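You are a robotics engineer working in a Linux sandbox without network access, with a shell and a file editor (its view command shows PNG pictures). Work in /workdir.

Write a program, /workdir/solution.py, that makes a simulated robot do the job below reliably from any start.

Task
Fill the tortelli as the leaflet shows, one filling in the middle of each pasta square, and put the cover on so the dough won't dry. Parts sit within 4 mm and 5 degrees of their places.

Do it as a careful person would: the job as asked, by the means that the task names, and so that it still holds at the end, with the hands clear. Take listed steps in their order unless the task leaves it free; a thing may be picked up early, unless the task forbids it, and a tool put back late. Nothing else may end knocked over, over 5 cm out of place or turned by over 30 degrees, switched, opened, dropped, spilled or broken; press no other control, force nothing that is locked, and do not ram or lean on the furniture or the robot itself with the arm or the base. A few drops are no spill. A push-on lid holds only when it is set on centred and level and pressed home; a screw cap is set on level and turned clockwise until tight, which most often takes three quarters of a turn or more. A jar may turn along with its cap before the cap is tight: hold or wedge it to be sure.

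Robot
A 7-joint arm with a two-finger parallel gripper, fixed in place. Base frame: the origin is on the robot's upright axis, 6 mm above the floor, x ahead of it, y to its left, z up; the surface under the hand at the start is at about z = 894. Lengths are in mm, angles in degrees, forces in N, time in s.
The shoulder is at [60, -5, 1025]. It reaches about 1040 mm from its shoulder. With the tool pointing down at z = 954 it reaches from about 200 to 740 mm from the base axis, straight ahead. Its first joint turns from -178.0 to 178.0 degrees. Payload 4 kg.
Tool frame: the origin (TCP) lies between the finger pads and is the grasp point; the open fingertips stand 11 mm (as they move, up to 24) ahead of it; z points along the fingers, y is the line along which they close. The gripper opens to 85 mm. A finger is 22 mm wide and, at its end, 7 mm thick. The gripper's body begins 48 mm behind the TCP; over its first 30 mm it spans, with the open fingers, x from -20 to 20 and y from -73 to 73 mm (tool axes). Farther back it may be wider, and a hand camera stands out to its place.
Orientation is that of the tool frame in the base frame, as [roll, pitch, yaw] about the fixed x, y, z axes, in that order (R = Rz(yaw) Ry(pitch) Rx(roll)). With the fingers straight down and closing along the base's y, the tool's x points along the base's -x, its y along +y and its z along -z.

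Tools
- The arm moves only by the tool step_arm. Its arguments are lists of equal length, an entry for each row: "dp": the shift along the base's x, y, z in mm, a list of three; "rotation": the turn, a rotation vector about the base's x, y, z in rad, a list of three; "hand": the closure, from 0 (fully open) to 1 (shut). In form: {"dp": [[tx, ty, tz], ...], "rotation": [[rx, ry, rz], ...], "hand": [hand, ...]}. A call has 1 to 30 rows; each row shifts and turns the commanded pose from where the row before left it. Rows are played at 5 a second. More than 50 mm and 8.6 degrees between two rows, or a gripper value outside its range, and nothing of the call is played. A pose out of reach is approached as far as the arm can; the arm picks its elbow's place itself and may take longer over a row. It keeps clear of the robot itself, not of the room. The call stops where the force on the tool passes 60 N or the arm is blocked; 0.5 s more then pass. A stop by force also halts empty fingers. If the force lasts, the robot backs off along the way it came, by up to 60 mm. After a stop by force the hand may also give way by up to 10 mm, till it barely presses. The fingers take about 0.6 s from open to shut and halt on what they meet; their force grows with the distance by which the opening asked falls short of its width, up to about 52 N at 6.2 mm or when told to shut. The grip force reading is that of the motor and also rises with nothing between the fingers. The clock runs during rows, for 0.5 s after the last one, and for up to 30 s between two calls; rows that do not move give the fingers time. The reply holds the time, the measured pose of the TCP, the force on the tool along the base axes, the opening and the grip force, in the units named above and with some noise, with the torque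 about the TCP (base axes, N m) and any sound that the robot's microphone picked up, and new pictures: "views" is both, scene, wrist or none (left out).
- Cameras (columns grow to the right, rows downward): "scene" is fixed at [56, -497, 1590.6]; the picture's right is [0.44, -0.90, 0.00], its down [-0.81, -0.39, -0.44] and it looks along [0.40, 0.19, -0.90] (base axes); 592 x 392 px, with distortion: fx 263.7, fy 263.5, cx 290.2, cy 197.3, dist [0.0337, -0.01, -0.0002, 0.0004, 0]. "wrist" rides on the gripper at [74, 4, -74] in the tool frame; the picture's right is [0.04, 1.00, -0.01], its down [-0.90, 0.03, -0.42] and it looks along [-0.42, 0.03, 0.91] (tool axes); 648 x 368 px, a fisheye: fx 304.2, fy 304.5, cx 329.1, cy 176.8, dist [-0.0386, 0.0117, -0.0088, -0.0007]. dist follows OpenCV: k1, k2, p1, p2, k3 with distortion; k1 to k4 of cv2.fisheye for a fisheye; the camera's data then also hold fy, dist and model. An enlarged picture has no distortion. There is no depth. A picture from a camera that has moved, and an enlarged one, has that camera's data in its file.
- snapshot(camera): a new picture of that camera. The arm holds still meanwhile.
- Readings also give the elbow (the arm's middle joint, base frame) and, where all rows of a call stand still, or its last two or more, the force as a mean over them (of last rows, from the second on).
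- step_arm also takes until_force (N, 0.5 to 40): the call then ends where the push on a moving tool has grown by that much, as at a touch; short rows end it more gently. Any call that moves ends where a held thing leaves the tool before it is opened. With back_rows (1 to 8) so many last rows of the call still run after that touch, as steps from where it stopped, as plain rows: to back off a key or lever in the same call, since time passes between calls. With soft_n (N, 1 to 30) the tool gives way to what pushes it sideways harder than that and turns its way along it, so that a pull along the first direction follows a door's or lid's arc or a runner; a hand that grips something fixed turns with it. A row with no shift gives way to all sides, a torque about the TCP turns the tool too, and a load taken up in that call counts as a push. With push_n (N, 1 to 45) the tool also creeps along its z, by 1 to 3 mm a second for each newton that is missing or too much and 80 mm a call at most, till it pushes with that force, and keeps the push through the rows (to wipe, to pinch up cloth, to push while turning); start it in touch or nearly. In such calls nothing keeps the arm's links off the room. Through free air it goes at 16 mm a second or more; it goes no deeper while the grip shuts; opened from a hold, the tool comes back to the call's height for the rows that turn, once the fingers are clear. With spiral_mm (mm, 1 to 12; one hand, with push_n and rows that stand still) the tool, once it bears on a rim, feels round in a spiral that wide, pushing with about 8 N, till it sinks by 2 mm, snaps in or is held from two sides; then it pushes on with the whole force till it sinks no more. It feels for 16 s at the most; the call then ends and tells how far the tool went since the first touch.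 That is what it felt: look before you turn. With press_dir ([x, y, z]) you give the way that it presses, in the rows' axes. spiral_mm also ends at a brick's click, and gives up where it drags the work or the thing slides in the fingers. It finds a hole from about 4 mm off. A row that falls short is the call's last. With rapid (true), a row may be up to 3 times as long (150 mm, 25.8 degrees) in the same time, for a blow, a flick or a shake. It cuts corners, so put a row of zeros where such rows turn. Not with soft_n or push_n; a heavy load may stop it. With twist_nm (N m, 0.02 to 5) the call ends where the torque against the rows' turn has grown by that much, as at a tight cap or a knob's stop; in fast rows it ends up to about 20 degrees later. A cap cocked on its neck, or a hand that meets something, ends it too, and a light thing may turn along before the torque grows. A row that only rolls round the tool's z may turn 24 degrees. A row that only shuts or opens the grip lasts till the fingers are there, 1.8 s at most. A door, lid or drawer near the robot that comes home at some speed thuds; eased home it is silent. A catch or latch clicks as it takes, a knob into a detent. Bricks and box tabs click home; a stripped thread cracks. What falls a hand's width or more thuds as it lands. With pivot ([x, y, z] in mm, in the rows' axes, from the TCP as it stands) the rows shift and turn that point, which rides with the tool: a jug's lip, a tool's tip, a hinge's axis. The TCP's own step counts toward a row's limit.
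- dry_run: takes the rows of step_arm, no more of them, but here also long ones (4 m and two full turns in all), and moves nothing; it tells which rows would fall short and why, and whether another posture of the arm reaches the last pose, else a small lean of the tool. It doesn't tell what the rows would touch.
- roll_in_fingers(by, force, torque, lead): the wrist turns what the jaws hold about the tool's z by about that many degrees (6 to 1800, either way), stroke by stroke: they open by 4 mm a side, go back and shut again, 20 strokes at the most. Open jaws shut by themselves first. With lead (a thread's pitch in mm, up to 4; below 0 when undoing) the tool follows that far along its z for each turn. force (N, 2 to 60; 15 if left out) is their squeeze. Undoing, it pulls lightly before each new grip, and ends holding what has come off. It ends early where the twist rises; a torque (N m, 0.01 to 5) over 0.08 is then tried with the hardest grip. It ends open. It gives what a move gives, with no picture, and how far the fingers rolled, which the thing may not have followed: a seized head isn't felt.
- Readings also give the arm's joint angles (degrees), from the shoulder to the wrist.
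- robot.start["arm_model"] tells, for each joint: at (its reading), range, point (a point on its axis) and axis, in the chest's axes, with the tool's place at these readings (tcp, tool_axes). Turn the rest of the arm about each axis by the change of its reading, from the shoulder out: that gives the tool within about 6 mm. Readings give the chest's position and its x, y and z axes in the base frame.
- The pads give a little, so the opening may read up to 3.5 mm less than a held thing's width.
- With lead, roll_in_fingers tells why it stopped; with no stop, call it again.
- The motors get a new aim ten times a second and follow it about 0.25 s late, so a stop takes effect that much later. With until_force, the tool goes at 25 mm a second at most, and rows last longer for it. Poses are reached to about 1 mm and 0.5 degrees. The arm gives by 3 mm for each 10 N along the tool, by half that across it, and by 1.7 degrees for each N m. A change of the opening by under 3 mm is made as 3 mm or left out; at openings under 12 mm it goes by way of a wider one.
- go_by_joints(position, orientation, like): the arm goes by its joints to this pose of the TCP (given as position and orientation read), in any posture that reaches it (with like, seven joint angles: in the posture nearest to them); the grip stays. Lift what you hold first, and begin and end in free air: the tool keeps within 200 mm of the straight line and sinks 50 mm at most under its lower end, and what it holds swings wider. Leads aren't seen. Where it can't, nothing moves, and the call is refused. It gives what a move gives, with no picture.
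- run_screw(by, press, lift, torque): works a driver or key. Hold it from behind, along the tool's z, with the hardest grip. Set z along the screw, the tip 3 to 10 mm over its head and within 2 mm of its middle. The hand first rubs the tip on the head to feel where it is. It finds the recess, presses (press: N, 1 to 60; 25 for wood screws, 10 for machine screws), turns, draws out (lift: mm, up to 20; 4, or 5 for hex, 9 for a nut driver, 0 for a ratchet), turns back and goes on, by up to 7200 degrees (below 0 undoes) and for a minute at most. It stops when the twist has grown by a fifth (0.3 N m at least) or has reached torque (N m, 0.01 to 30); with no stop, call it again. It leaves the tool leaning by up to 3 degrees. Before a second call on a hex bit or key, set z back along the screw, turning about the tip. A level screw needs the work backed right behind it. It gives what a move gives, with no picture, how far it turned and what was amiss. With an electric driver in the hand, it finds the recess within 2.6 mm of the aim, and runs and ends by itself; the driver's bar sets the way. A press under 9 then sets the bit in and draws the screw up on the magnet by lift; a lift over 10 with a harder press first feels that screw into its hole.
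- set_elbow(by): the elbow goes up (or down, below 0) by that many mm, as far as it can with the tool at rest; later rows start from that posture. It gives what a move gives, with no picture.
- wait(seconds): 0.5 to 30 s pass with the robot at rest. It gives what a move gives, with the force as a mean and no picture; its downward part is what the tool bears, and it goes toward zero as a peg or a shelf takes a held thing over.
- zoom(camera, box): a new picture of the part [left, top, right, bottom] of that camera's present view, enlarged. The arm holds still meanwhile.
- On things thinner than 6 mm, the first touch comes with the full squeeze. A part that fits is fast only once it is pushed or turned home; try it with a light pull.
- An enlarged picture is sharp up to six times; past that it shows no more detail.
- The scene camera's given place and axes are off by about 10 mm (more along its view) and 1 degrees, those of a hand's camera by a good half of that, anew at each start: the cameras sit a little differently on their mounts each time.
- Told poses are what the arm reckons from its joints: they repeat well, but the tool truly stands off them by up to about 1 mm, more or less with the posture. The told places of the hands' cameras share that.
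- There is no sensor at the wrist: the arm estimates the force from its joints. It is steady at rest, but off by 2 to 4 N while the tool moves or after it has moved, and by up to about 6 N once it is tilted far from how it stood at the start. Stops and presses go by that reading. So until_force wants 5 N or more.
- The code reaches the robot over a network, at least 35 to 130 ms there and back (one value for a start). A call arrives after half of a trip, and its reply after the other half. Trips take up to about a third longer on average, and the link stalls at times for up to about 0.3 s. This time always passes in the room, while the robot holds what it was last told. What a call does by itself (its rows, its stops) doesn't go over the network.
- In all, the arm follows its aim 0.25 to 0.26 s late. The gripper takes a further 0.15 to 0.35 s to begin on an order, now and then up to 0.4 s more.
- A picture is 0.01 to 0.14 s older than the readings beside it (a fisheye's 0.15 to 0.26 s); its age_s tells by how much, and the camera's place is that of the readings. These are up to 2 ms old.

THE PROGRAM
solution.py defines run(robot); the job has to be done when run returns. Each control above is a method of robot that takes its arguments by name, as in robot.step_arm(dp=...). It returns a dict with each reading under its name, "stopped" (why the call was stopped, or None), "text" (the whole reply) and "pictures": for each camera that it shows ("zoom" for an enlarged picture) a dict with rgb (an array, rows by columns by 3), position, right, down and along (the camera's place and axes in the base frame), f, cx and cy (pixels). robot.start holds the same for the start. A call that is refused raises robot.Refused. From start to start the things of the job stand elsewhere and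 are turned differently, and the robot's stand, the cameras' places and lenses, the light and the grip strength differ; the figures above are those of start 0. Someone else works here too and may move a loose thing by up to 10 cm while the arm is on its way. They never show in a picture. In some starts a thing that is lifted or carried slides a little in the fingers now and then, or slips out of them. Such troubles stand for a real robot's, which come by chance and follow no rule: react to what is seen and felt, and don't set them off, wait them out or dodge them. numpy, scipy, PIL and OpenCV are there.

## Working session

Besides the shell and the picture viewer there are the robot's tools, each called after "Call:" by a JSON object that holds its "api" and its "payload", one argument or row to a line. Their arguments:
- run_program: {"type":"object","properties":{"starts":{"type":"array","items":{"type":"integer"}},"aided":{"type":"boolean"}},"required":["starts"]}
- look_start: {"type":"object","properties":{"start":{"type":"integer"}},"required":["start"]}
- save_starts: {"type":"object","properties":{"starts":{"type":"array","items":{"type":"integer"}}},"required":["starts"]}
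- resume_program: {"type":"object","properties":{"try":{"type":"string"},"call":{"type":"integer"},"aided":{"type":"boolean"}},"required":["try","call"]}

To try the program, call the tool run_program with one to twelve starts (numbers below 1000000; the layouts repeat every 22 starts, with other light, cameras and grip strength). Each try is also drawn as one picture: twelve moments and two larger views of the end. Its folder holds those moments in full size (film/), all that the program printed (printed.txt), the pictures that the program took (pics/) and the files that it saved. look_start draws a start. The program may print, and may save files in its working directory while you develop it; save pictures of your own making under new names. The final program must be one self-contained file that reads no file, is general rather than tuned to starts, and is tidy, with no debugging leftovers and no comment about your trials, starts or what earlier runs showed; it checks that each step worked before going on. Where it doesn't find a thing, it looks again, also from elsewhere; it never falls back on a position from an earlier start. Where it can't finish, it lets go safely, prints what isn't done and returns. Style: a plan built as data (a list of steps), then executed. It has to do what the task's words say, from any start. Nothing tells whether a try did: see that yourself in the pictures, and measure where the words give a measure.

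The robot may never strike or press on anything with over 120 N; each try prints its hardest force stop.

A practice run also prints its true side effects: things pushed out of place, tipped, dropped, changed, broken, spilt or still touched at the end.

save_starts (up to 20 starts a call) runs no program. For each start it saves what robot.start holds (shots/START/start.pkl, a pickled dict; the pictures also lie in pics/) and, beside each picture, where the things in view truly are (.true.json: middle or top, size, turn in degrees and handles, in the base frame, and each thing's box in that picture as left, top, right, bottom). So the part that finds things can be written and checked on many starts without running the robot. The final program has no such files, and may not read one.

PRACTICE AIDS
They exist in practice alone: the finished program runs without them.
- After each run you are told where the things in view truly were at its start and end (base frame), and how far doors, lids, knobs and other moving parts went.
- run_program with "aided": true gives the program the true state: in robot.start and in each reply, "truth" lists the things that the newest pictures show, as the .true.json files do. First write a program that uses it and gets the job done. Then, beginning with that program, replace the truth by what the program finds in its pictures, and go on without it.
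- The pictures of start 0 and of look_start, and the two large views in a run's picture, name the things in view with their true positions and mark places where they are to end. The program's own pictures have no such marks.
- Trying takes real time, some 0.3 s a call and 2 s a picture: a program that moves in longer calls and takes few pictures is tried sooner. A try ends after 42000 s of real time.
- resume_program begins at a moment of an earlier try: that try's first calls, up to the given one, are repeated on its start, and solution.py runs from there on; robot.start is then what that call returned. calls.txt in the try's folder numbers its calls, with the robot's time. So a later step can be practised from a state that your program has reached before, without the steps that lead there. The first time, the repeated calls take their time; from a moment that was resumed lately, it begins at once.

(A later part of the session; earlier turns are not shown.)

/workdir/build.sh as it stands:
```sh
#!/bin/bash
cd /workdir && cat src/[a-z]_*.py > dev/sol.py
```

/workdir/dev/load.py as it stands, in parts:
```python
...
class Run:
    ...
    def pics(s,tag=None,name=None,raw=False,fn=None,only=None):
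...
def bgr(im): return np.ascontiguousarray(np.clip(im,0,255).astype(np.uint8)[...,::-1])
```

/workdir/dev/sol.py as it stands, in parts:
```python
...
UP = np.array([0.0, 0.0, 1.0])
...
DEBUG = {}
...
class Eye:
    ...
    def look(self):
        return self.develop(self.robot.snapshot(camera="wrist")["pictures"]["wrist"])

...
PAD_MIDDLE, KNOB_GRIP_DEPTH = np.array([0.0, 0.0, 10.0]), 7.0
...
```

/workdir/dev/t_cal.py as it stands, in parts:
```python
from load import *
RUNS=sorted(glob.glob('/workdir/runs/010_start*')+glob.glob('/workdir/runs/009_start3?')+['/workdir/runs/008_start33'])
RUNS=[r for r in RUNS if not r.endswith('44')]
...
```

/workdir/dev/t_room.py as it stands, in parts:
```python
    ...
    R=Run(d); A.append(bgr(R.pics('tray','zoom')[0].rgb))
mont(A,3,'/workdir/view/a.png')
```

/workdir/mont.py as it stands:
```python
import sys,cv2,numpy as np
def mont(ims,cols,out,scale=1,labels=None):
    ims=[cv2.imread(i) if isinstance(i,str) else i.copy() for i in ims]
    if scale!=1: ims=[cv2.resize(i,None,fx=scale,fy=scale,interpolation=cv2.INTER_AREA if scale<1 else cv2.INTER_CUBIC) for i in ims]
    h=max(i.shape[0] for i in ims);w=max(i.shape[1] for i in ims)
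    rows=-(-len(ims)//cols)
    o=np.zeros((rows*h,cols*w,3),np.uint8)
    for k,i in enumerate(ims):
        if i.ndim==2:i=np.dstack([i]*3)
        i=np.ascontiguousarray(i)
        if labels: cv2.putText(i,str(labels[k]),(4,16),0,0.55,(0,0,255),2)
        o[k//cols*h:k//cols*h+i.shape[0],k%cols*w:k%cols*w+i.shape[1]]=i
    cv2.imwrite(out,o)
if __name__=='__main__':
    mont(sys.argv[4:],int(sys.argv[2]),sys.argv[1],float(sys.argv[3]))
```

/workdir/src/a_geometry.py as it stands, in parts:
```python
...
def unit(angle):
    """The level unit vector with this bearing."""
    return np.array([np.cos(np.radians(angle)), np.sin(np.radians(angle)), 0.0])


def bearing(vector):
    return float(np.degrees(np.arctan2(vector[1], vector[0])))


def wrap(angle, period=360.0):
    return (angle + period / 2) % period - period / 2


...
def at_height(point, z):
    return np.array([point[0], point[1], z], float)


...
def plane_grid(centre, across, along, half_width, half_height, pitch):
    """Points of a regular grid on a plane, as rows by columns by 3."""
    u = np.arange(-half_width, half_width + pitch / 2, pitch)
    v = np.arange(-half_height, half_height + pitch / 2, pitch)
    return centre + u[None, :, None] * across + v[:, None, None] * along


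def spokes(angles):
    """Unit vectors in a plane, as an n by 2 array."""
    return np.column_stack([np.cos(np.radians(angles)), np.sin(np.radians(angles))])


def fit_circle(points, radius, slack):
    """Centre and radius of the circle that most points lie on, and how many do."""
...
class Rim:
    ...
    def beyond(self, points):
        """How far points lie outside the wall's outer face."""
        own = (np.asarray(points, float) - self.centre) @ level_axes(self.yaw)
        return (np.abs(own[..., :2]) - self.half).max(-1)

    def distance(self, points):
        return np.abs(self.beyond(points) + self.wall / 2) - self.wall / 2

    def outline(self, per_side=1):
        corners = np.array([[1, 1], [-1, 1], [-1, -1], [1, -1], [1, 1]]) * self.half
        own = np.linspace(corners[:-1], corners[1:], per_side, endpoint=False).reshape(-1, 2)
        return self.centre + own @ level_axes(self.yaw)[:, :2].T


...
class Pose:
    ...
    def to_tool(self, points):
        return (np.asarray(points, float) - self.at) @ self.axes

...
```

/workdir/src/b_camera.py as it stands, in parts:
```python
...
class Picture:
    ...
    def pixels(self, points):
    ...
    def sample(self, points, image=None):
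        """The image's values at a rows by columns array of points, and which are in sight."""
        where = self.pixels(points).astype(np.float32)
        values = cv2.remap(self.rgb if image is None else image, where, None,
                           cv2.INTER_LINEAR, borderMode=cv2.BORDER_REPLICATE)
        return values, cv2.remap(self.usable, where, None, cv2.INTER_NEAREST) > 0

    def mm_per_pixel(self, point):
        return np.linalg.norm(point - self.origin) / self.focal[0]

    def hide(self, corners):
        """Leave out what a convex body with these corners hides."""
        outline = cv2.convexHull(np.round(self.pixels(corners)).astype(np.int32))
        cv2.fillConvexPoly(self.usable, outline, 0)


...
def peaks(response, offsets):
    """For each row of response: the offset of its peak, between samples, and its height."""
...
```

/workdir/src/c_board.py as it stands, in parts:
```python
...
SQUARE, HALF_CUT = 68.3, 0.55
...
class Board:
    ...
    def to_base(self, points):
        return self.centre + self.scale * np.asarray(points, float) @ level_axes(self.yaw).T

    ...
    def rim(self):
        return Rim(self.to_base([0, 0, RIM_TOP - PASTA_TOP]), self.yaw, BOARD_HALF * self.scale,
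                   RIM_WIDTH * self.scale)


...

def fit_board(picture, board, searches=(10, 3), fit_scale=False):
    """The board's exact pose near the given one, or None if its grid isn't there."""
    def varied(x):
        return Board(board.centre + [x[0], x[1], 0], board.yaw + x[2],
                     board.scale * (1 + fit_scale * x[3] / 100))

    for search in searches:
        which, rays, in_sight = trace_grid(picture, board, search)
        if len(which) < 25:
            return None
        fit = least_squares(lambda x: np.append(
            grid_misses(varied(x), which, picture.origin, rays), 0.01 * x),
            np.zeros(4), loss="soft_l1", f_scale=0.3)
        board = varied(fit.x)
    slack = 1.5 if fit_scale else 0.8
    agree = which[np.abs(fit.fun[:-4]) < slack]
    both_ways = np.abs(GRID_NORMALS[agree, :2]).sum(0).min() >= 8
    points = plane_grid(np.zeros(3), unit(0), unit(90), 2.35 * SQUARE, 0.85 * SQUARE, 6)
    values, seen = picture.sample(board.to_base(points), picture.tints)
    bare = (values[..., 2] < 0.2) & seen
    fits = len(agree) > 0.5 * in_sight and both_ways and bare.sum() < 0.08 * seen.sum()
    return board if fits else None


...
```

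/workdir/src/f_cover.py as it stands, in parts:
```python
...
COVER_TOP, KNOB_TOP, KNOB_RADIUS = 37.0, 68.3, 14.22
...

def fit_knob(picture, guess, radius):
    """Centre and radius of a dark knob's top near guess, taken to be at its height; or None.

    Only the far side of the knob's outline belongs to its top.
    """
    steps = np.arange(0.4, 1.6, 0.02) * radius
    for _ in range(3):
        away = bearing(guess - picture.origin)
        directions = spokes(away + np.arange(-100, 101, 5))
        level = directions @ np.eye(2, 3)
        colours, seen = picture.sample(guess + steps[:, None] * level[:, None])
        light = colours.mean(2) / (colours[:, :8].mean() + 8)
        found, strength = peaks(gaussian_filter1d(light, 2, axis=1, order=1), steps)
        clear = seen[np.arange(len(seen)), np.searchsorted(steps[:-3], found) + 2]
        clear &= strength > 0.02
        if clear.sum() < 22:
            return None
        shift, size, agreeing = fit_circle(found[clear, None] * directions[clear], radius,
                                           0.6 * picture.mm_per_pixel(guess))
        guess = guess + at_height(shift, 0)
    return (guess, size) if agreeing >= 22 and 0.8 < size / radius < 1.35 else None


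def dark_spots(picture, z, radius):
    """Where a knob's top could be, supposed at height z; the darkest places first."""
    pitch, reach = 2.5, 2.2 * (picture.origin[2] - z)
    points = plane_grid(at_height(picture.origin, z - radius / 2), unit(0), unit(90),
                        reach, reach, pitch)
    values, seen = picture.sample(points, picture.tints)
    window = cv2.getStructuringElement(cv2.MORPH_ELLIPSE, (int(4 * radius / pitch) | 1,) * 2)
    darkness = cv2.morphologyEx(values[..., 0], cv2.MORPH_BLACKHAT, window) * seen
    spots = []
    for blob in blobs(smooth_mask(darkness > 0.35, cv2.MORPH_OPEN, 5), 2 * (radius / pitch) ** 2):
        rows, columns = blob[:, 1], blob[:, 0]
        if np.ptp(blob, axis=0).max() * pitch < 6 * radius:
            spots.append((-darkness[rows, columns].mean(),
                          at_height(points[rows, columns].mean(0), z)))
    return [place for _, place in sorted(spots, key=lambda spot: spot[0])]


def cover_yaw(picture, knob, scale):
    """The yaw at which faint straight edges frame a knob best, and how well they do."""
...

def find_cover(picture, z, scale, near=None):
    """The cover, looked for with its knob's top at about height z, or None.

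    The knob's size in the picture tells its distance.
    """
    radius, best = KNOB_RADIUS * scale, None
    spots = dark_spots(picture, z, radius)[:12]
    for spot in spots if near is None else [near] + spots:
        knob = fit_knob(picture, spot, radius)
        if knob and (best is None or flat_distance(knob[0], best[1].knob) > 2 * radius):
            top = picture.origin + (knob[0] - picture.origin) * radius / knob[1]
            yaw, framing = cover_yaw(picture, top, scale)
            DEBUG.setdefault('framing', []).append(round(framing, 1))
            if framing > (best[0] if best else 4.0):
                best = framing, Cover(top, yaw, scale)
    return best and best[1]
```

Call:
{"api": "run_program", "payload": {
  "starts": [34,51],
  "aided": true
}}

```text
start 34: the program ran to its end; ended at 754 s after 457 calls; force stops 0; side effects: none; picture: runs/012_start34/film.png
truly, at the start (base frame, mm): lined tortelli board middle [648.0, -136.0, 907.0], turned -92.0 degrees; frozen chickpea filling middle [716.0, 223.0, 915.0], turned 91.0 degrees; frozen chickpea filling middle [577.0, 168.0, 915.0], turned 154.0 degrees; frozen chickpea filling middle [529.0, 154.0, 915.0], turned -47.0 degrees; frozen chickpea filling middle [646.0, 258.0, 915.0], turned 158.0 degrees; frozen chickpea filling middle [662.0, 214.0, 915.0], turned -74.0 degrees; frozen spinach filling middle [609.0, 220.0, 915.0], turned 163.0 degrees; frozen spinach filling middle [686.0, 285.0, 915.0], turned -105.0 degrees; frozen spinach filling middle [622.0, 178.0, 915.0], turned -140.0 degrees; frozen spinach filling middle [488.0, 204.0, 915.0], turned 163.0 degrees; frozen spinach filling middle [552.0, 217.0, 915.0], turned 140.0 degrees; clear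 pasta cover middle [737.0, -476.0, 933.0], turned 9.0 degrees; filling tray middle [618.0, 200.0, 906.0], turned -68.0 degrees; black top knob middle [541.0, 377.0, 913.0], turned -144.0 degrees
truly, at the end (base frame, mm): lined tortelli board middle [648.0, -136.0, 907.0], turned -92.0 degrees; frozen chickpea filling middle [611.0, -202.0, 918.0], turned -21.0 degrees; frozen chickpea filling middle [616.0, -68.0, 918.0], turned 68.0 degrees; frozen chickpea filling middle [617.0, 0.0, 918.0], turned -138.0 degrees; frozen chickpea filling middle [613.0, -133.0, 918.0], turned 120.0 degrees; frozen chickpea filling middle [610.0, -269.0, 918.0], turned -120.0 degrees; frozen spinach filling middle [677.0, -272.0, 918.0], turned -1.0 degrees; frozen spinach filling middle [682.0, -69.0, 918.0], turned -53.0 degrees; frozen spinach filling middle [678.0, -204.0, 918.0], turned 178.0 degrees; frozen spinach filling middle [684.0, -2.0, 918.0], turned 134.0 degrees; frozen spinach filling middle [680.0, -136.0, 918.0], turned 104.0 degrees; clear pasta cover middle [648.0, -138.0, 943.0], turned 88.0 degrees; tortelli leaflet middle [886.0, -124.0, 1024.0], turned -91.0 degrees; filling tray middle [618.0, 200.0, 906.0], turned -68.0 degrees

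start 51: the program ran to its end; ended at 431 s after 281 calls; force stops 0; side effects: none; picture: runs/012_start51/film.png
truly, at the start (base frame, mm): lined tortelli board middle [475.0, -385.0, 904.0], turned 152.0 degrees; frozen chickpea filling middle [450.0, -21.0, 912.0], turned -133.0 degrees; frozen chickpea filling middle [548.0, -135.0, 912.0], turned -109.0 degrees; frozen chickpea filling middle [653.0, -171.0, 912.0], turned 37.0 degrees; frozen chickpea filling middle [617.0, -99.0, 912.0], turned 131.0 degrees; frozen chickpea filling middle [437.0, -90.0, 912.0], turned 7.0 degrees; frozen spinach filling middle [570.0, -69.0, 912.0], turned -123.0 degrees; frozen spinach filling middle [485.0, -123.0, 912.0], turned -46.0 degrees; frozen spinach filling middle [526.0, -50.0, 912.0], turned -81.0 degrees; frozen spinach filling middle [606.0, -151.0, 912.0], turned 176.0 degrees; frozen spinach filling middle [667.0, -103.0, 912.0], turned 79.0 degrees; clear pasta cover middle [719.0, -753.0, 931.0], turned -7.0 degrees; black top knob middle [513.0, 78.0, 910.0], turned -112.0 degrees; thumb nut middle [496.0, 199.0, 905.0], turned -128.0 degrees; thumb nut middle [566.0, 127.0, 905.0], turned -127.0 degrees; wooden cross handle middle [633.0, 146.0, 905.0], turned -114.0 degrees
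truly, at the end (base frame, mm): lined tortelli board middle [473.0, -385.0, 904.0], turned 153.0 degrees; frozen chickpea filling middle [368.0, -292.0, 916.0], turned 136.0 degrees; frozen chickpea filling middle [550.0, -385.0, 916.0], turned -132.0 degrees; frozen chickpea filling middle [429.0, -323.0, 916.0], turned 53.0 degrees; frozen chickpea filling middle [610.0, -418.0, 916.0], turned 100.0 degrees; frozen chickpea filling middle [488.0, -353.0, 916.0], turned -19.0 degrees; frozen spinach filling middle [457.0, -414.0, 916.0], turned -152.0 degrees; frozen spinach filling middle [336.0, -351.0, 916.0], turned -87.0 degrees; frozen spinach filling middle [396.0, -383.0, 916.0], turned -123.0 degrees; frozen spinach filling middle [518.0, -446.0, 916.0], turned 149.0 degrees; frozen spinach filling middle [579.0, -478.0, 916.0], turned 47.0 degrees; clear pasta cover middle [677.0, -751.0, 931.0], turned -5.0 degrees
```

```bash
cd /workdir && for s in 34 51; do echo == $s; grep -vnE '^[0-9]+ ' runs/012_start$s/log.txt | sed 's/np.float64//g; s/array//g; s/  */ /g' | cut -c1-150 | head -64; done
```

```text
== 34
17:CAL [-6. 0.1 11.1] [0.16 0.64 0.27] Board(centre=([ 647.77569388, -134.86278297, 906.96166769]), yaw=(-91.58253041008174), scale=(0.989630225827102
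29:GRASP spinach green 5 [608.6 219.2 903.7] 40 0 0 4
42:PLACED [-3.2 1.3 0. ]
43:GRASP spinach green 5 [ 674.2 -269.7 907. ] 80 0 0 35
57:PLACED [ 0.2 -0.5 0. ]
58:GRASP spinach green 4 [621.7 177.9 903.7] 0 0 0 0
72:PLACED [-0.2 0.2 0. ]
73:GRASP spinach green 3 [552.3 216.7 903.7] 0 0 0 0
87:PLACED [-0.1 0.6 0. ]
88:GRASP spinach green 2 [686.1 286.5 903.7] -80 15 0 19
102:PLACED [0. 0.4 0. ]
103:GRASP spinach green 1 [486.9 203.2 903.7] -5 0 -10 57
113:GRASP spinach green 1 [491.2 195.6 903.7] 0 0 0 12
127:PLACED [-0.2 0. 0. ]
128:GRASP chickpea ochre 5 [716.3 222.7 903.7] 0 5 0 5
138:GRASP chickpea ochre 5 [662.8 214.8 903.7] 0 0 0 0
152:PLACED [ 0.3 -0. 0. ]
153:GRASP chickpea ochre 4 [ 622.6 -210. 907. ] 75 0 0 29
167:PLACED [-0.4 -0.3 0. ]
168:GRASP chickpea ochre 3 [645.9 258.4 903.7] -60 0 0 6
173:GRASP chickpea ochre 3 [610.3 199.6 903.7] 0 0 0 0
187:PLACED [-0.5 1.4 0. ]
188:GRASP chickpea ochre 2 [577.2 168.4 903.7] 0 0 0 0
198:GRASP chickpea ochre 2 [611.4 -57.5 907. ] 60 0 0 16
212:PLACED [ 0.1 -0. 0. ]
213:GRASP chickpea ochre 1 [526.8 157.5 903.7] 0 0 0 0
223:GRASP chickpea ochre 1 [605.3 18.2 907. ] 55 0 0 9
237:PLACED [-0.4 0.1 0. ]
251:COVER (([ 737.6, -474.1, 968.2]), 9.4, ([-1.6, 5. , 6.8]), 266.8) False [11.5, 21.9]
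252:KNOB -25 32 79
255:COVER (([ 737.5, -474.5, 966.4]), 9.3, ([-0.1, -0.4, -1.8]), 266.9) False [16.5]
263:COVER None False None
271:COVER (([ 737.2, -474.9, 965.1]), 9.3, ([-0.3, -0.8, -3.1]), 267.3) False [16.5]
274:KNOB -25 32 79
277:COVER (([ 739.2, -474.7, 967.8]), 9.4, ([1.9, 0.1, 2.7]), 266.8) False [16.5]
285:COVER None False None
293:COVER (([ 735.9, -471.5, 966.3]), 6.3, ([-1.6, 2.6, -1.9]), 254.6) False [16.8]
296:KNOB -25 32 82
299:COVER (([ 736.6, -471. , 967.4]), 6.4, ([0.7, 0.5, 1.1]), 254.5) False [16.7]
307:COVER None False None
315:COVER (([ 737.2, -473.3, 966.2]), 8.2, ([-0.4, 0.7, -2. ]), 262.2) False [16.9]
318:KNOB -25 32 80
321:COVER (([ 736.8, -473.5, 964.9]), 8.2, ([-0.4, -0.1, -1.3]), 262.3) False [16.5]
329:COVER None False None
337:COVER (([ 738.1, -474.2, 966.3]), 9.4, ([ 0.5, -0.2, -1.9]), 266.5) False [16.5]
340:KNOB -25 32 79
343:COVER (([ 738.2, -474.2, 967.2]), 9.5, ([ 0.1, -0. , 0.9]), 267.3) False [16.3]
351:COVER None False None
359:COVER (([ 737.7, -472.9, 966.2]), 7.8, ([ 0.1, 1.1, -2. ]), 261.1) False [16.6]
362:KNOB -25 32 81
365:COVER (([ 737.6, -473.2, 965.6]), 8.0, ([-0.1, -0.3, -0.6]), 261.8) False [16.6]
373:COVER None False None
381:COVER (([ 734.7, -471. , 966.3]), 6.6, ([-2.9, 3.1, -1.9]), 255.5) False [16.8]
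384:KNOB -25 32 82
387:COVER (([ 735.2, -470.5, 966.7]), 6.6, ([0.5, 0.4, 0.4]), 254.8) False [16.8]
395:COVER None False None
403:COVER (([ 729.7, -462.4, 966.5]), 9.8, ([-7.9, 11.7, -1.7]), 256.2) False [16.8]
406:KNOB -15 28 79
409:COVER (([ 730. , -461.9, 966.8]), 9.8, ([0.3, 0.5, 0.3]), 255.9) False [17.6]
417:COVER None False None
425:COVER (([ 736.8, -473.6, 966.7]), 11.0, ([-0.8, 0.5, -1.5]), 270.8) False [17.4]
428:KNOB -25 32 77
431:COVER (([ 737.1, -472.9, 966.4]), 11.1, ([ 0.3, 0.7, -0.3]), 270.1) False [16.2]
439:COVER None False None
== 51
17:CAL [-1. 5.2 3.6] [-0. 0.1 0. ] Board(centre=([ 474.77802632, -386.10907068, 903.19551402]), yaw=(152.3306177219415), scale=(1.0027445399224453)) 0
29:GRASP spinach green 1 [ 666.3 -104.2 899.9] 0 5 0 5
43:PLACED [-0.1 -0.2 0. ]
44:GRASP spinach green 2 [ 605. -151.3 899.9] 0 0 0 0
58:PLACED [-0.2 -0.1 0. ]
59:GRASP spinach green 3 [570. -71. 899.9] 0 0 0 0
73:PLACED [-0.5 0.7 0. ]
74:GRASP spinach green 4 [526.1 -51.7 899.9] 0 0 0 0
88:PLACED [-0.8 0.5 0. ]
89:GRASP spinach green 5 [ 484.6 -123.5 899.9] 5 0 0 3
103:PLACED [-0.4 0.4 0. ]
104:GRASP chickpea ochre 1 [616.4 -99.9 899.9] 0 5 0 2
118:PLACED [-0.9 -0.7 0. ]
119:GRASP chickpea ochre 2 [ 547.9 -136.5 899.9] 0 0 0 0
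133:PLACED [0.1 0.4 0. ]
134:GRASP chickpea ochre 3 [437. -90.5 899.9] 0 0 0 0
148:PLACED [-1.4 1.2 0. ]
149:GRASP chickpea ochre 3 [ 489.3 -354.8 903.2] 55 0 0 18
152:GRASP chickpea ochre 4 [ 652.8 -172.2 899.9] -50 30 0 26
167:PLACED [ 0.4 -0.2 0. ]
168:GRASP chickpea ochre 5 [450.6 -22. 899.9] -10 0 0 6
182:PLACED [-1.4 1.3 0. ]
183:GRASP chickpea ochre 5 [ 368. -291.1 903.2] 60 0 0 15
188:GRASP spinach green 5 [ 337.2 -352.1 903.2] 70 0 0 22
193:GRASP spinach green 5 [ 337.5 -352.1 903.2] 70 0 0 22
198:GRASP spinach green 5 [ 337.3 -352. 903.2] 70 0 0 22
203:GRASP spinach green 5 [ 337.7 -352.1 903.2] 70 0 0 22
208:GRASP spinach green 5 [ 337.4 -351.8 903.2] 70 0 0 22
213:GRASP spinach green 5 [ 337.5 -352. 903.2] 70 0 0 22
218:GRASP spinach green 5 [ 337.6 -352.1 903.2] 70 0 0 22
223:GRASP spinach green 5 [ 337.9 -352.3 903.2] 70 0 0 22
228:GRASP spinach green 5 [ 337.8 -352. 903.2] 70 0 0 22
233:GRASP spinach green 5 [ 337.5 -351.9 903.2] 70 0 0 22
238:GRASP spinach green 5 [ 337.3 -352. 903.2] 70 0 0 22
243:GRASP spinach green 5 [ 337.6 -352.1 903.2] 70 0 0 22
248:GRASP spinach green 5 [ 337.6 -352. 903.2] 70 0 0 22
251:GRASP chickpea ochre 5 [ 367.1 -290.2 903.2] 60 0 0 15
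265:PLACED [-0.3 -0.2 0. ]
279:COVER (([ 717.5, -753.9, 962.7]), 174.4, ([-19.8, 26.8, 29.5]), 402.6) False [5.1, 11.6]
280:KNOB 5 64 -22
283:COVER (([ 717.6, -753.7, 962.5]), 173.4, ([ 0.1, 0.2, -0.2]), 402.5) False [4.9]
290:COVER None False None
296:TROUBLE the cover can't be carried to its place
303:KNOB 5 64 -22
306:COVER (([ 716.3, -753. , 961.9]), 172.5, ([ 0. , -0.3, -6. ]), 400.9) False [4.8]
314:COVER None False None
320:TROUBLE the cover can't be carried to its place
329:Not done: a spinach filling on square 5 along the green edge (it didn't work out).
330:Not done: a last check of the fillings (it didn't work out).
331:Not done: the cover on the board (the cover can't be carried to its place).
```

```bash
cd /workdir/dev && cat > show.py <<'E'
from load import *
ims=[];L=[]
for a in sys.argv[3:]:
    d,ns=a.split(':'); R=Run(glob.glob('/workdir/runs/'+d.replace('_','_start'))[0])
    for p in R.pics(only=[int(n) for n in ns.split(',')]):
        im=bgr(p.rgb); c,_=cv2.findContours(p.usable,cv2.RETR_LIST,cv2.CHAIN_APPROX_SIMPLE); cv2.drawContours(im,c,-1,(255,0,255),1)
        ims.append(im); L.append(f'{d}:{p.n}')
mont(ims,int(sys.argv[1]),'/workdir/view/a.png',float(sys.argv[2]),L)
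E
cd ..; sed -n '256,263p' runs/012_start34/log.txt | cut -c1-200; sed -n '186,192p;281,296p' runs/012_start51/log.txt | cut -c1-200
```

```text
225 put_on/pick/move/play t303.8 p[735.0,-469.0,996.5] q[-25,60,21,27,-4,66,-28] F[0.2,0.4,0.3] g85.2 
226 put_on/pick/feel/play t305.8 p[735.1,-470.5,967.6] q[-24,60,21,32,-4,61,-28] F[1.2,-0.1,1.0] g55.2 
227 execute/put_on/pick/set_opening t307.8 p[734.8,-470.4,968.6] q[-24,60,21,32,-4,61,-28] F[0.6,0.9,2.9] g28.5 
228 put_on/carry/move/play t309.6 p[734.9,-470.5,1016.9] q[-26,61,21,21,-4,71,-28] F[0.7,-0.4,-3.0] g28.5 
229 put_on/carry/move/play t312.2 p[544.9,-468.7,1017.5] q[-28,32,20,78,-2,41,-17] F[1.0,0.5,-2.4] g28.5 
230 put_on/carry/move/play t316.5 p[642.6,-136.2,1026.3] q[-40,27,-23,87,-14,44,49] F[-1.0,-0.8,-1.9] g28.5 
231 put_on/lower_into_seat/look_at/zoom
COVER None False None
163 view/travel/move/play t236.6 p[426.0,-329.1,1094.9] q[-37,7,6,95,-1,52,0] F[0.7,-0.1,1.7] g37.2 
164 check_fillings/misfilled/survey/zoom
GRASP spinach green 5 [ 337.2 -352.1  903.2] 70 0 0 22
165 approach/travel/move/play t239.9 p[336.4,-352.5,974.9] q[-54,22,-3,92,2,66,69] F[-0.6,0.0,1.2] g37.2 
166 fill/approach/look_at/look
167 view/travel/move/play t243.1 p[425.9,-329.4,1095.1] q[-39,7,4,95,-1,52,0] F[1.5,0.2,0.7] g37.2 
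168 check_fillings/misfilled/survey/zoom
241 pick/travel/move/play t350.2 p[711.3,-747.9,1015.0] q[-52,73,-3,17,-10,27,15] F[0.7,-0.4,1.6] g85.3 
242 put_on/pick/look_at/zoom
COVER (array([ 717.6, -753.7,  962.5]), 173.4, array([ 0.1,  0.2, -0.2]), 402.5) False [4.9]
243 put_on/pick/move/play t351.9 p[711.5,-747.7,987.6] q[-52,73,-5,22,-11,22,17] F[1.0,-0.5,2.0] g85.3 
244 put_on/pick/feel/play t354.0 p[710.2,-748.0,960.0] q[-52,74,-6,26,-11,18,18] F[0.9,-2.3,2.5] g55.2 
245 execute/put_on/pick/set_opening t356.4 p[711.2,-747.2,959.3] q[-52,74,-5,25,-11,18,17] F[0.7,-2.6,1.6] g28.8 
246 put_on/carry/move/play t358.8 p[710.4,-746.3,963.3] q[-51,75,-3,20,-10,25,15] F[-0.3,-1.1,-0.4] g28.8 stopped in row 6: the arm was blocked; the commanded pose is now the m
247 put_on/carry/move/play t364.2 p[469.7,-379.4,1019.1] q[5,23,37,127,-54,-29,20] F[0.5,-1.5,-0.7] g28.8 
248 put_on/lower_into_seat/look_at/zoom
COVER None False None
249 park/carry/move/play t366.2 p[470.0,-378.9,1068.8] q[13,17,45,123,-70,-25,41] F[2.7,-1.2,-1.9] g28.8 
250 park/carry/move/play t370.4 p[520.8,-745.7,1009.6] q[-82,58,-40,63,28,7,8] F[0.3,-1.3,-1.5] g28.8 
251 park/carry/move/play t373.2 p[711.4,-746.2,1001.9] q[-55,75,-32,17,24,28,6] F[0.3,-2.2,-1.4] g28.8 
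252 park/carry/move/play t374.9 p[709.6,-746.3,965.2] q[-55,77,-31,16,24,28,6] F[0.2,-0.8,-0.3] g28.8 stopped in row 3: the arm was blocked; the commanded pose is now the m
253 park/carry/move/play t376.9 p[709.8,-746.9,960.2] q[-54,78,-30,16,23,28,7] F[-0.3,-0.6,0.2] g28.8 stopped in row 4: the arm was blocked; the commanded pose is now the m
TROUBLE the cover can't be carried to its place
```

```bash
cd /workdir/dev && python show.py 3 0.8 012_34:231 012_51:164,166,242,248; grep -n "^24[67] " ../runs/012_start51/calls.txt | cut -c1-200; python - <<'E'
from load import *
R=Run('/workdir/runs/012_start51'); print(R.calls[245]['reply']['text'][:900])
E
```

```text
246:246 358.8 s step_arm
247:247 364.2 s step_arm
time_s: 358.8
position: [710.4, -746.3, 963.3]
orientation: [-178.9, -61.5, -45.2]
contact_force: [-0.3, -1.1, -0.4]
wrist_torque: [-0.34, -0.21, 0.11]
finger_gap: 28.8
grip_force: 53.8
joint angles: [-51.4, 74.8, -3.1, 19.7, -10.4, 24.7, 14.7]
elbow: [309.2, -320.1, 1135.1]
joints allow a turn about the tool's z of: [200.0, -170.0]
chest position: [0.2, -0.0, 1024.8]
chest axes: [[1.0, 0.0, 0.0], [0.0, 1.0, 0.0], [0.0, 0.0, 1.0]]
stops so far: 1
stopped in row 6: the arm was blocked; the commanded pose is now the measured one
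```

View /workdir/view/a.png

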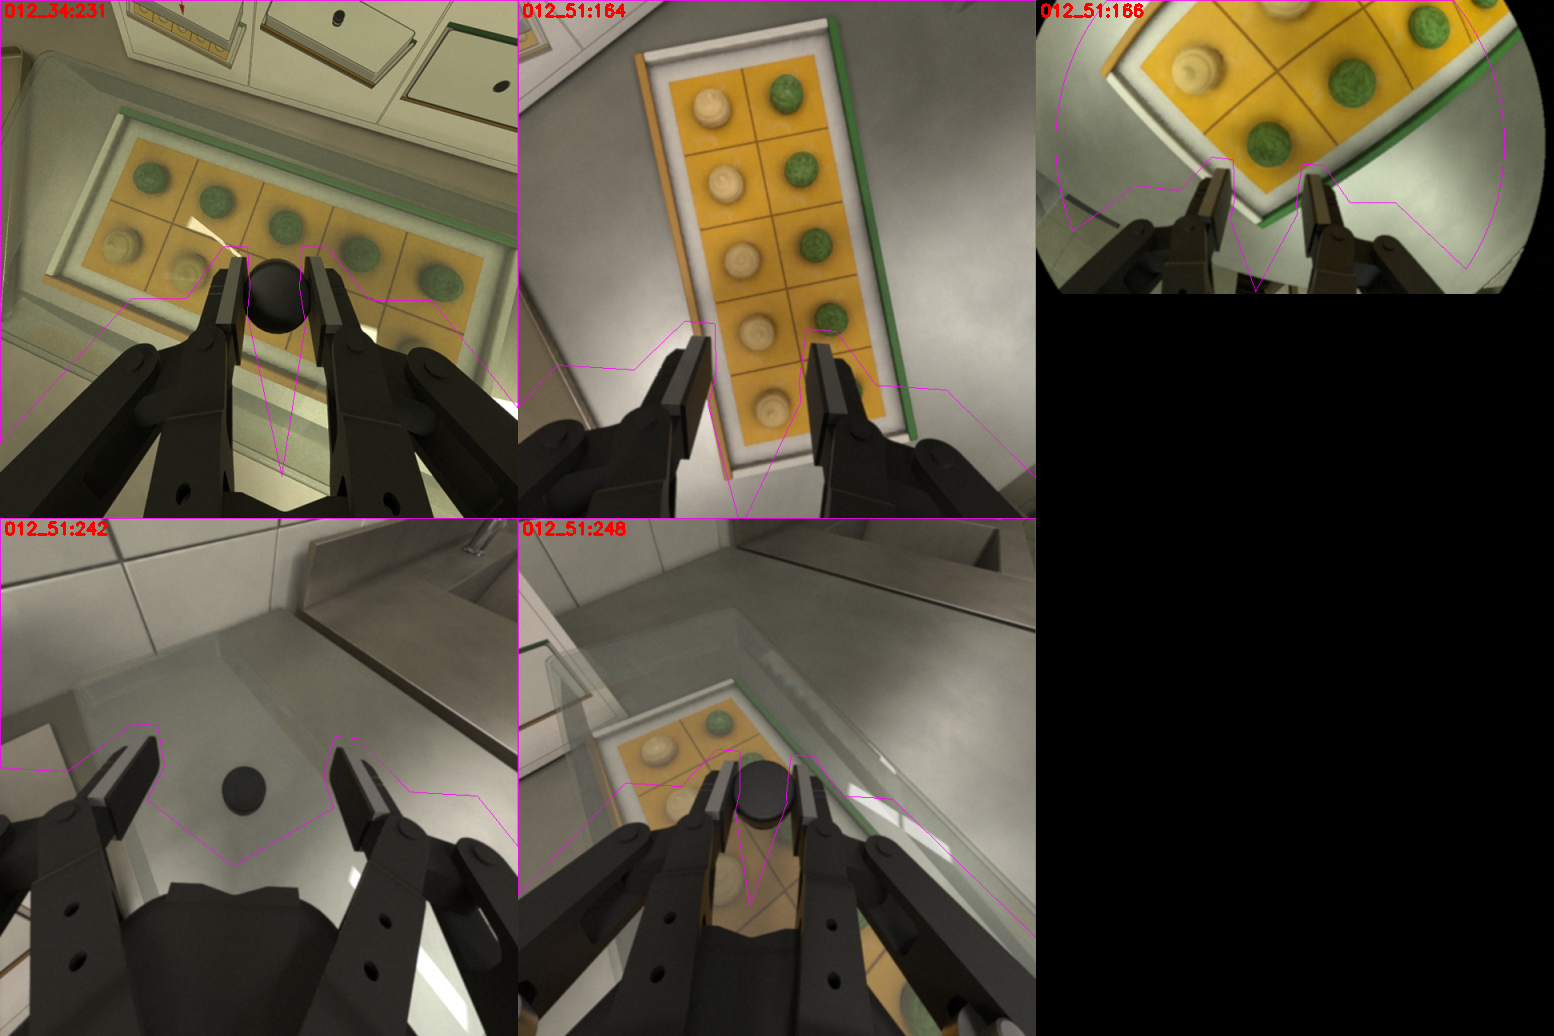

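View /workdir/runs/012_start51/film.png

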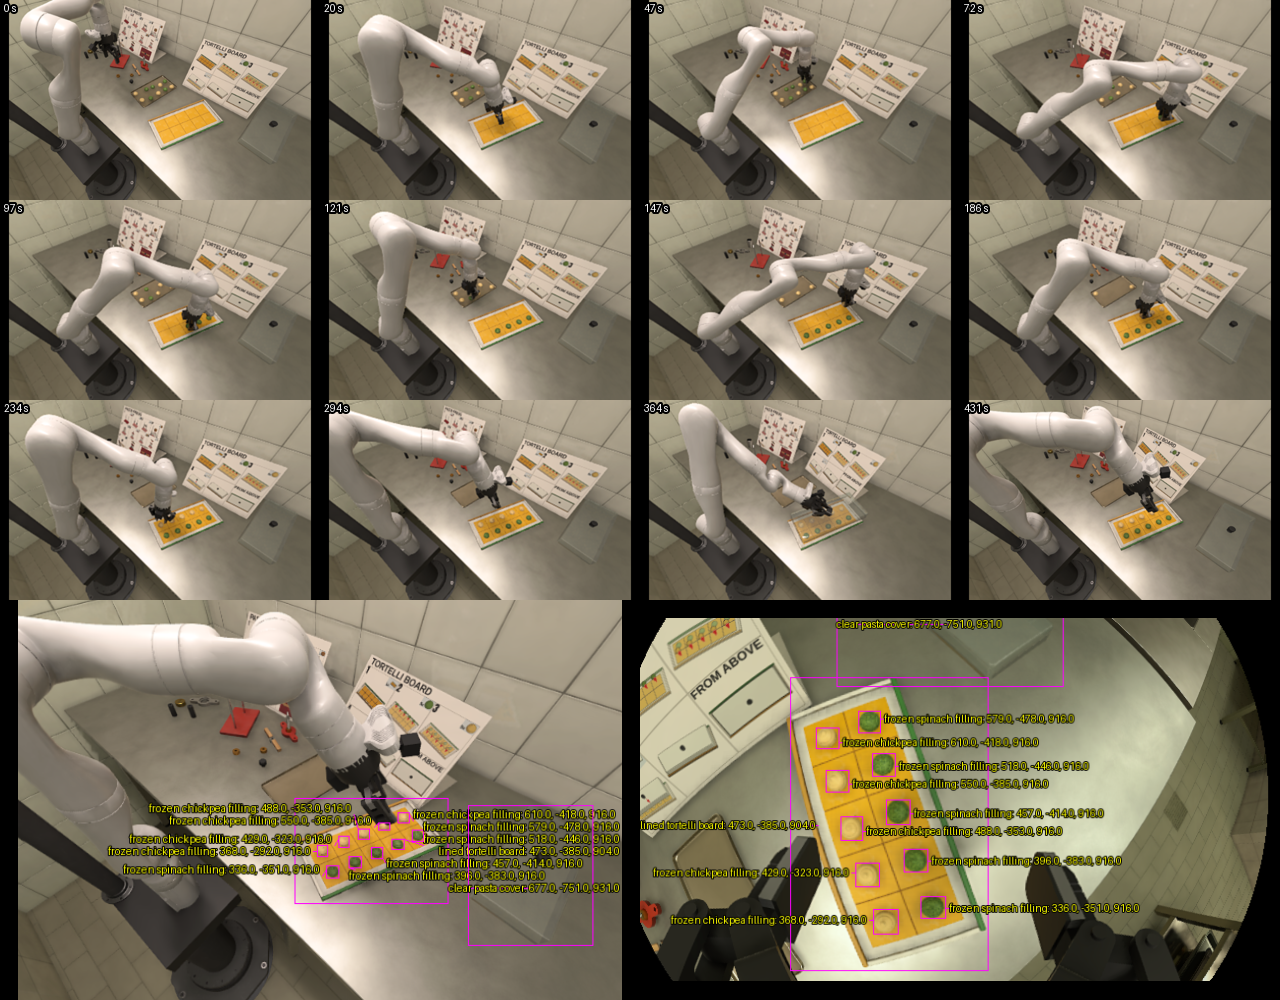

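```bash
cd /workdir && sed -n '32,41p;131,136p;168,172p;191,196p;216,221p' runs/012_start34/log.txt | sed 's/ q\[[^]]*\]//' | cut -c1-190; tail -22 runs/012_start34/log.txt | sed 's/ q\[[^]]*\]//' | cut -c1-170 | tail -12
```

```text
30 pick/straddle/move/play t44.8 p[608.5,220.3,948.5] F[0.3,0.2,1.6] g37.2 
31 pick/straddle/feel/play t46.1 p[609.0,220.8,931.4] F[0.0,0.3,0.6] g37.2 
32 execute/fill/pick/set_opening t47.7 p[608.8,220.8,931.3] F[0.1,0.4,0.8] g28.8 
33 pick/rise/move/play t49.0 p[608.8,221.0,976.4] F[1.1,0.5,-0.8] g28.8 
34 carry/travel/move/play t52.6 p[677.6,-272.3,978.3] F[0.7,1.0,-0.3] g28.8 
35 execute/fill/carry/look
36 fill/set_down/move/play t53.3 p[677.5,-271.8,973.5] F[0.5,0.3,0.9] g26.0 stopped in row 1: the held thing left the tool; the commanded pose is 
37 execute/fill/set_down/set_opening t54.3 p[677.5,-271.9,973.5] F[0.5,0.4,0.7] g37.2 
38 set_down/rise/move/play t55.5 p[677.5,-272.0,979.9] F[1.6,-0.2,-1.2] g37.2 
39 execute/fill/look_at/look
116 pick/straddle/move/play t158.9 p[714.1,223.4,950.0] F[0.5,-0.5,0.5] g38.1 
117 pick/straddle/feel/play t160.2 p[714.4,223.1,931.0] F[0.0,-0.3,1.3] g38.1 
118 execute/fill/pick/set_opening t161.4 p[714.3,223.1,931.2] F[0.1,-0.2,1.4] g28.8 
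119 pick/rise/move/play t162.7 p[714.4,222.4,976.0] F[0.8,0.0,-0.7] g28.8 
120 carry/travel/move/play t165.9 p[608.3,-263.6,981.0] F[-0.4,0.8,-0.4] g24.5 stopped in row 14: the held thing left the tool; the commanded pose is
121 view/travel/move/play t167.7 p[528.2,-239.1,1093.6] F[1.3,0.3,-1.6] g37.5 
GRASP chickpea ochre 3 [645.9 258.4 903.7] -60 0 0 6
149 approach/travel/move/play t208.9 p[645.2,258.7,975.9] F[0.9,-0.4,0.6] g37.5 
150 fill/approach/look_at/look
151 view/travel/move/play t211.6 p[543.4,160.1,1105.8] F[0.5,0.7,-1.2] g37.5 
152 fill/approach/survey/zoom
168 pick/straddle/move/play t232.8 p[578.7,167.0,949.3] F[0.0,-0.7,1.2] g38.1 
169 pick/straddle/feel/play t234.1 p[577.9,168.9,930.3] F[-0.2,-0.3,2.2] g38.1 
170 execute/fill/pick/set_opening t235.5 p[577.9,168.9,930.6] F[-0.1,-0.1,2.6] g28.5 
171 pick/rise/move/play t236.8 p[578.4,168.7,975.6] F[-0.5,-0.3,-0.6] g28.5 
172 carry/travel/move/play t238.9 p[615.4,-67.6,978.2] F[1.1,0.3,-0.7] g24.5 stopped in row 8: the held thing left the tool; the commanded pose is 
173 view/travel/move/play t240.6 p[531.9,-69.4,1093.6] F[-0.1,0.0,-1.1] g37.2 
190 pick/straddle/move/play t261.4 p[529.5,154.2,948.8] F[-0.2,-0.6,1.4] g37.5 
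191 pick/straddle/feel/play t262.8 p[528.9,153.9,930.8] F[0.0,-0.5,2.1] g37.5 
192 execute/fill/pick/set_opening t264.1 p[528.9,153.8,931.0] F[0.1,-0.4,2.2] g29.1 
193 pick/rise/move/play t265.5 p[528.9,154.0,976.1] F[-0.1,-0.2,-0.8] g29.1 
194 carry/travel/move/play t267.3 p[617.6,-0.1,978.5] F[0.8,0.5,-0.6] g26.0 stopped in row 7: the held thing left the tool; the commanded pose is 
195 view/travel/move/play t269.1 p[534.4,-11.9,1093.3] F[0.0,-1.0,-0.8] g37.2 
COVER None False None
449 park/carry/move/play t737.7 p[643.7,-137.6,1076.5] F[1.2,-0.6,-4.0] g28.5 
TROUBLE the cover can't be carried to its place
450 execute/let_go/feel/play t744.1 p[643.4,-137.7,979.3] F[1.0,-0.8,-1.6] g28.5 stopped in row 27: the force on the tool changed by as much as was ask
451 run/execute/let_go/set_opening t745.5 p[643.4,-137.8,979.5] F[0.3,-1.5,-0.6] g39.1 
452 let_go/rise/move/play t746.9 p[642.9,-137.3,1029.7] F[1.0,-1.1,-2.3] g39.1 
453 let_go/back_off/move/play t748.2 p[616.1,-143.4,1089.1] F[0.2,0.1,-2.3] g85.2 
454 back_off/overlook/swing/turn_joints t750.7 p[568.7,-118.0,1201.8] F[0.7,-0.6,-2.9] g85.2 
455 let_go/back_off/overlook/rest t751.8 p[568.8,-118.1,1201.3] F[0.7,-0.5,-2.9] g85.2 
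456 back_off/overlook/swing/turn_joints t752.5 p[569.3,-116.6,1201.3] F[0.2,-1.0,-2.0] g85.2 
457 let_go/back_off/overlook/rest t753.6 p[569.3,-116.8,1201.2] F[0.2,-1.2,-2.0] g85.2 
Not done: the cover on the board (the cover can't be carried to its place).
```

```bash
cd /workdir/dev && python - <<'E'
from load import *
for s in (34,51):
    R=Run(f'/workdir/runs/012_start{s}'); o=[]
    for p in R.pics(fn='carry'):
        f=min([t for t in p.truth if 'frozen' in t['name']],key=lambda t:np.linalg.norm(p.pose.at-t['centre']))
        o.append(f"{p.n}:{p.pose.to_tool(f['centre']).round().astype(int).tolist()}t{f['tilt']}")
    print(s,*o)
    o=[]
    for p in R.pics(fn='lower_into_seat'):
        f=[t for t in p.truth if 'cover' in t['name']]
        if f: f=f[0]; o.append(f"{p.n}:{p.pose.to_tool(f['centre']).round().astype(int).tolist()}t{f['tilt']} y{f['yaw']}")
    print(s,*o)
    print([c['reply']['grip_force'] for c in R.calls if 'rise' in c['stack'] and 'pick' in c['stack']])
E
```

```text
34 35:[-1, 1, 33]t0 47:[1, 1, 16]t0 60:[0, 1, 16]t1 73:[-1, 0, 16]t0 86:[-3, 1, 18]t0 108:[-1, 1, 16]t1 130:[0, 1, 16]t0 143:[0, 0, 15]t0 160:[0, 0, 16]t1 182:[0, 1, 16]t1 204:[1, 1, 16]t0
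34 231:[-15, 2, 33]t0 y88.0 249:[-18, 0, 34]t3 y85.0 267:[-15, 1, 34]t0 y88.0 285:[-15, 1, 33]t0 y88.0 303:[-15, 0, 32]t0 y88.0 321:[-19, 0, 36]t2 y86.0 339:[-22, -1, 38]t3 y87.0 357:[-12, 0, 33]t1 y88.0 375:[-14, 0, 32]t1 y88.0 393:[-14, 1, 33]t0 y88.0 431:[-14, 1, 33]t0 y88.0 448:[-12, 1, 33]t0 y88.0
[13.1, 13.5, 13.5, 12.9, 13.2, 11.7, 12.0, 12.4, 12.8, 12.0, 11.5, 12.0, 12.1, 13.2]
51 35:[1, -1, 16]t1 48:[0, -1, 16]t0 61:[0, -1, 15]t0 74:[-1, -1, 16]t0 87:[-1, 0, 15]t0 100:[0, -1, 16]t0 113:[0, -1, 15]t0 126:[-1, -1, 15]t1 142:[0, -1, 19]t0 155:[-2, -1, 15]t0 222:[0, -1, 15]t1
51 248:[-23, 0, 22]t3 y-29.0 268:[-21, 0, 22]t2 y-28.0
[17.0, 14.1, 14.7, 14.3, 15.3, 15.8, 15.4, 14.2, 11.9, 14.8, 15.6]
```

```bash
cd /workdir && python - <<'E'
p='src/f_cover.py'; s=open(p).read()
s=s[:s.index("def find_cover")].rstrip()+"\n\n\n"
old=s[s.index("def fit_knob"):s.index("def dark_spots")]
new='''def fit_knob(picture, guess, scale):
    """The middle of the top of a dark knob that shows near guess, or None.

    Only the far side of the knob's outline belongs to its top. Its size tells its distance.
    """
    radius = KNOB_RADIUS * scale
    steps = np.arange(0.4, 1.7, 0.01) * radius
    blur = max(0.25, picture.mm_per_pixel(guess)) / (steps[1] - steps[0])
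    for _ in range(3):
        directions = spokes(bearing(guess - picture.origin) + np.arange(-100, 101, 5))
        colours, seen = picture.sample(guess + steps[:, None] * (directions @ np.eye(2, 3))[:, None])
        light = np.minimum(colours.mean(2) / (np.median(colours[:, :15]) + 8), 5)
        found, strength = peaks(gaussian_filter1d(light, blur, axis=1, order=1) * blur, steps)
        clear = (strength > 0.05) & (seen | (steps > found[:, None] + 0.5)).all(1)
        if clear.sum() < 20:
            return None
        shift, size, agreeing = fit_circle(found[clear, None] * directions[clear], radius,
                                           max(0.25, 0.6 * picture.mm_per_pixel(guess)))
        guess = guess + at_height(shift, 0)
    if agreeing < 20 or not 0.8 < size / radius < 1.35:
        return None
    return picture.origin + (guess - picture.origin) * radius / size


'''
s=s.replace(old,new); open(p,'w').write(s)

p='src/c_board.py'; s=open(p).read()
old=s[s.index("    points = plane_grid(np.zeros(3), unit(0), unit(90), 2.35"):s.index("    return board if fits else None")]
s=s.replace(old,"    fits = len(agree) > 0.5 * in_sight and both_ways and bare_share(picture, board) < 0.08\n    DEBUG.update(fit=(len(which), len(agree), in_sight, both_ways, round(bare_share(picture, board), 2)))\n")
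s=s.replace('''def fit_board(''','''def bare_share(picture, board):
    """How much of the pasta's supposed place, as far as it is in sight, lacks its colour."""
    points = plane_grid(np.zeros(3), unit(0), unit(90), 2.4 * SQUARE, 0.9 * SQUARE, 5)
    values, seen = picture.sample(board.to_base(points), picture.tints)
    return ((values[..., 2] < 0.2) & seen).sum() / max(seen.sum(), 1)


def fit_board(''')
open(p,'w').write(s)
E
./build.sh; cd dev; cat > t_hand.py <<'E'
from load import *
for s in (34,51):
    R=Run(f'/workdir/runs/012_start{s}'); b=R.board
    for p in R.pics(fn='lower_into_seat')[:7]:
        k=fit_knob(p,p.pose.to_base(PAD_MIDDLE)+7*UP,b.scale)
        p.hide(k+np.array(list(itertools.product((-16,16),(-16,16),(0,-32)))))
        f=fit_board(p,b); T=[t for t in p.truth if 'cover' in t['name']][0]
        o=replace(b.rim,half=b.rim.half+1).outline(8); p.hide(np.vstack([o,o-14*UP])); p.hide(R.leaflet.sheet)
        y,sc=cover_yaw(p,k,b.scale)
        print(s,p.n,f and (f.centre-b.centre).round(1),DEBUG.pop('fit',0),(k-T['centre']-34.3*b.scale*UP).round(1),round(wrap(y-T['yaw'],180),1),round(sc,1),T['tilt'])
    o=[]
    for p in R.pics(fn='carry')+R.pics(fn='look_at',name='snapshot'):
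        if b.rim.beyond(p.pose.at)<0:
            f=fit_board(p,b); d=DEBUG.pop('fit',None); o.append(f"{p.n}{'' if f else 'X'}:{d[1]}/{d[2]}" if d else f'{p.n}none')
    print(*o[:34])
E
python t_hand.py | sed 's/np.float64//g;s/np.True_/T/'
```

```text
34 231 None (109, 108, 109, T, (0.17)) [-0.6  1.  -1.1] 0.1 9.6 0Traceback (most recent call last):
  File "/workdir/dev/t_hand.py", line 6, in <module>
    p.hide(k+np.array(list(itertools.product((-16,16),(-16,16),(0,-32)))))
           ~^~~~~~~~~~~~~~~~~~~~~~~~~~~~~~~~~~~~~~~~~~~~~~~~~~~~~~~~~~~~~
TypeError: unsupported operand type(s) for +: 'NoneType' and 'int'
```

```bash
cd /workdir/dev && python - <<'E'
from load import *
A=[]
for s in (34,51):
    R=Run(f'/workdir/runs/012_start{s}'); b=R.board
    ps=R.pics(fn='lower_into_seat'); ps=[ps[i] for i in ((0,1,6) if s==34 else (0,))]
    for p in ps:
        u,v=p.pixels(p.pose.to_base(PAD_MIDDLE)+7*UP).astype(int)
        im=cv2.resize(bgr(p.rgb[v-75:v+75,u-70:u+70]*1.6),None,fx=2.6,fy=2.6,interpolation=cv2.INTER_CUBIC)
        m=cv2.resize(p.usable[v-75:v+75,u-70:u+70],None,fx=2.6,fy=2.6); cv2.drawContours(im,cv2.findContours(m,cv2.RETR_LIST,cv2.CHAIN_APPROX_SIMPLE)[0],-1,(255,0,255),1)
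        A.append(im)
mont(A,4,'/workdir/view/a.png')
E
```

```text
(no output)
```

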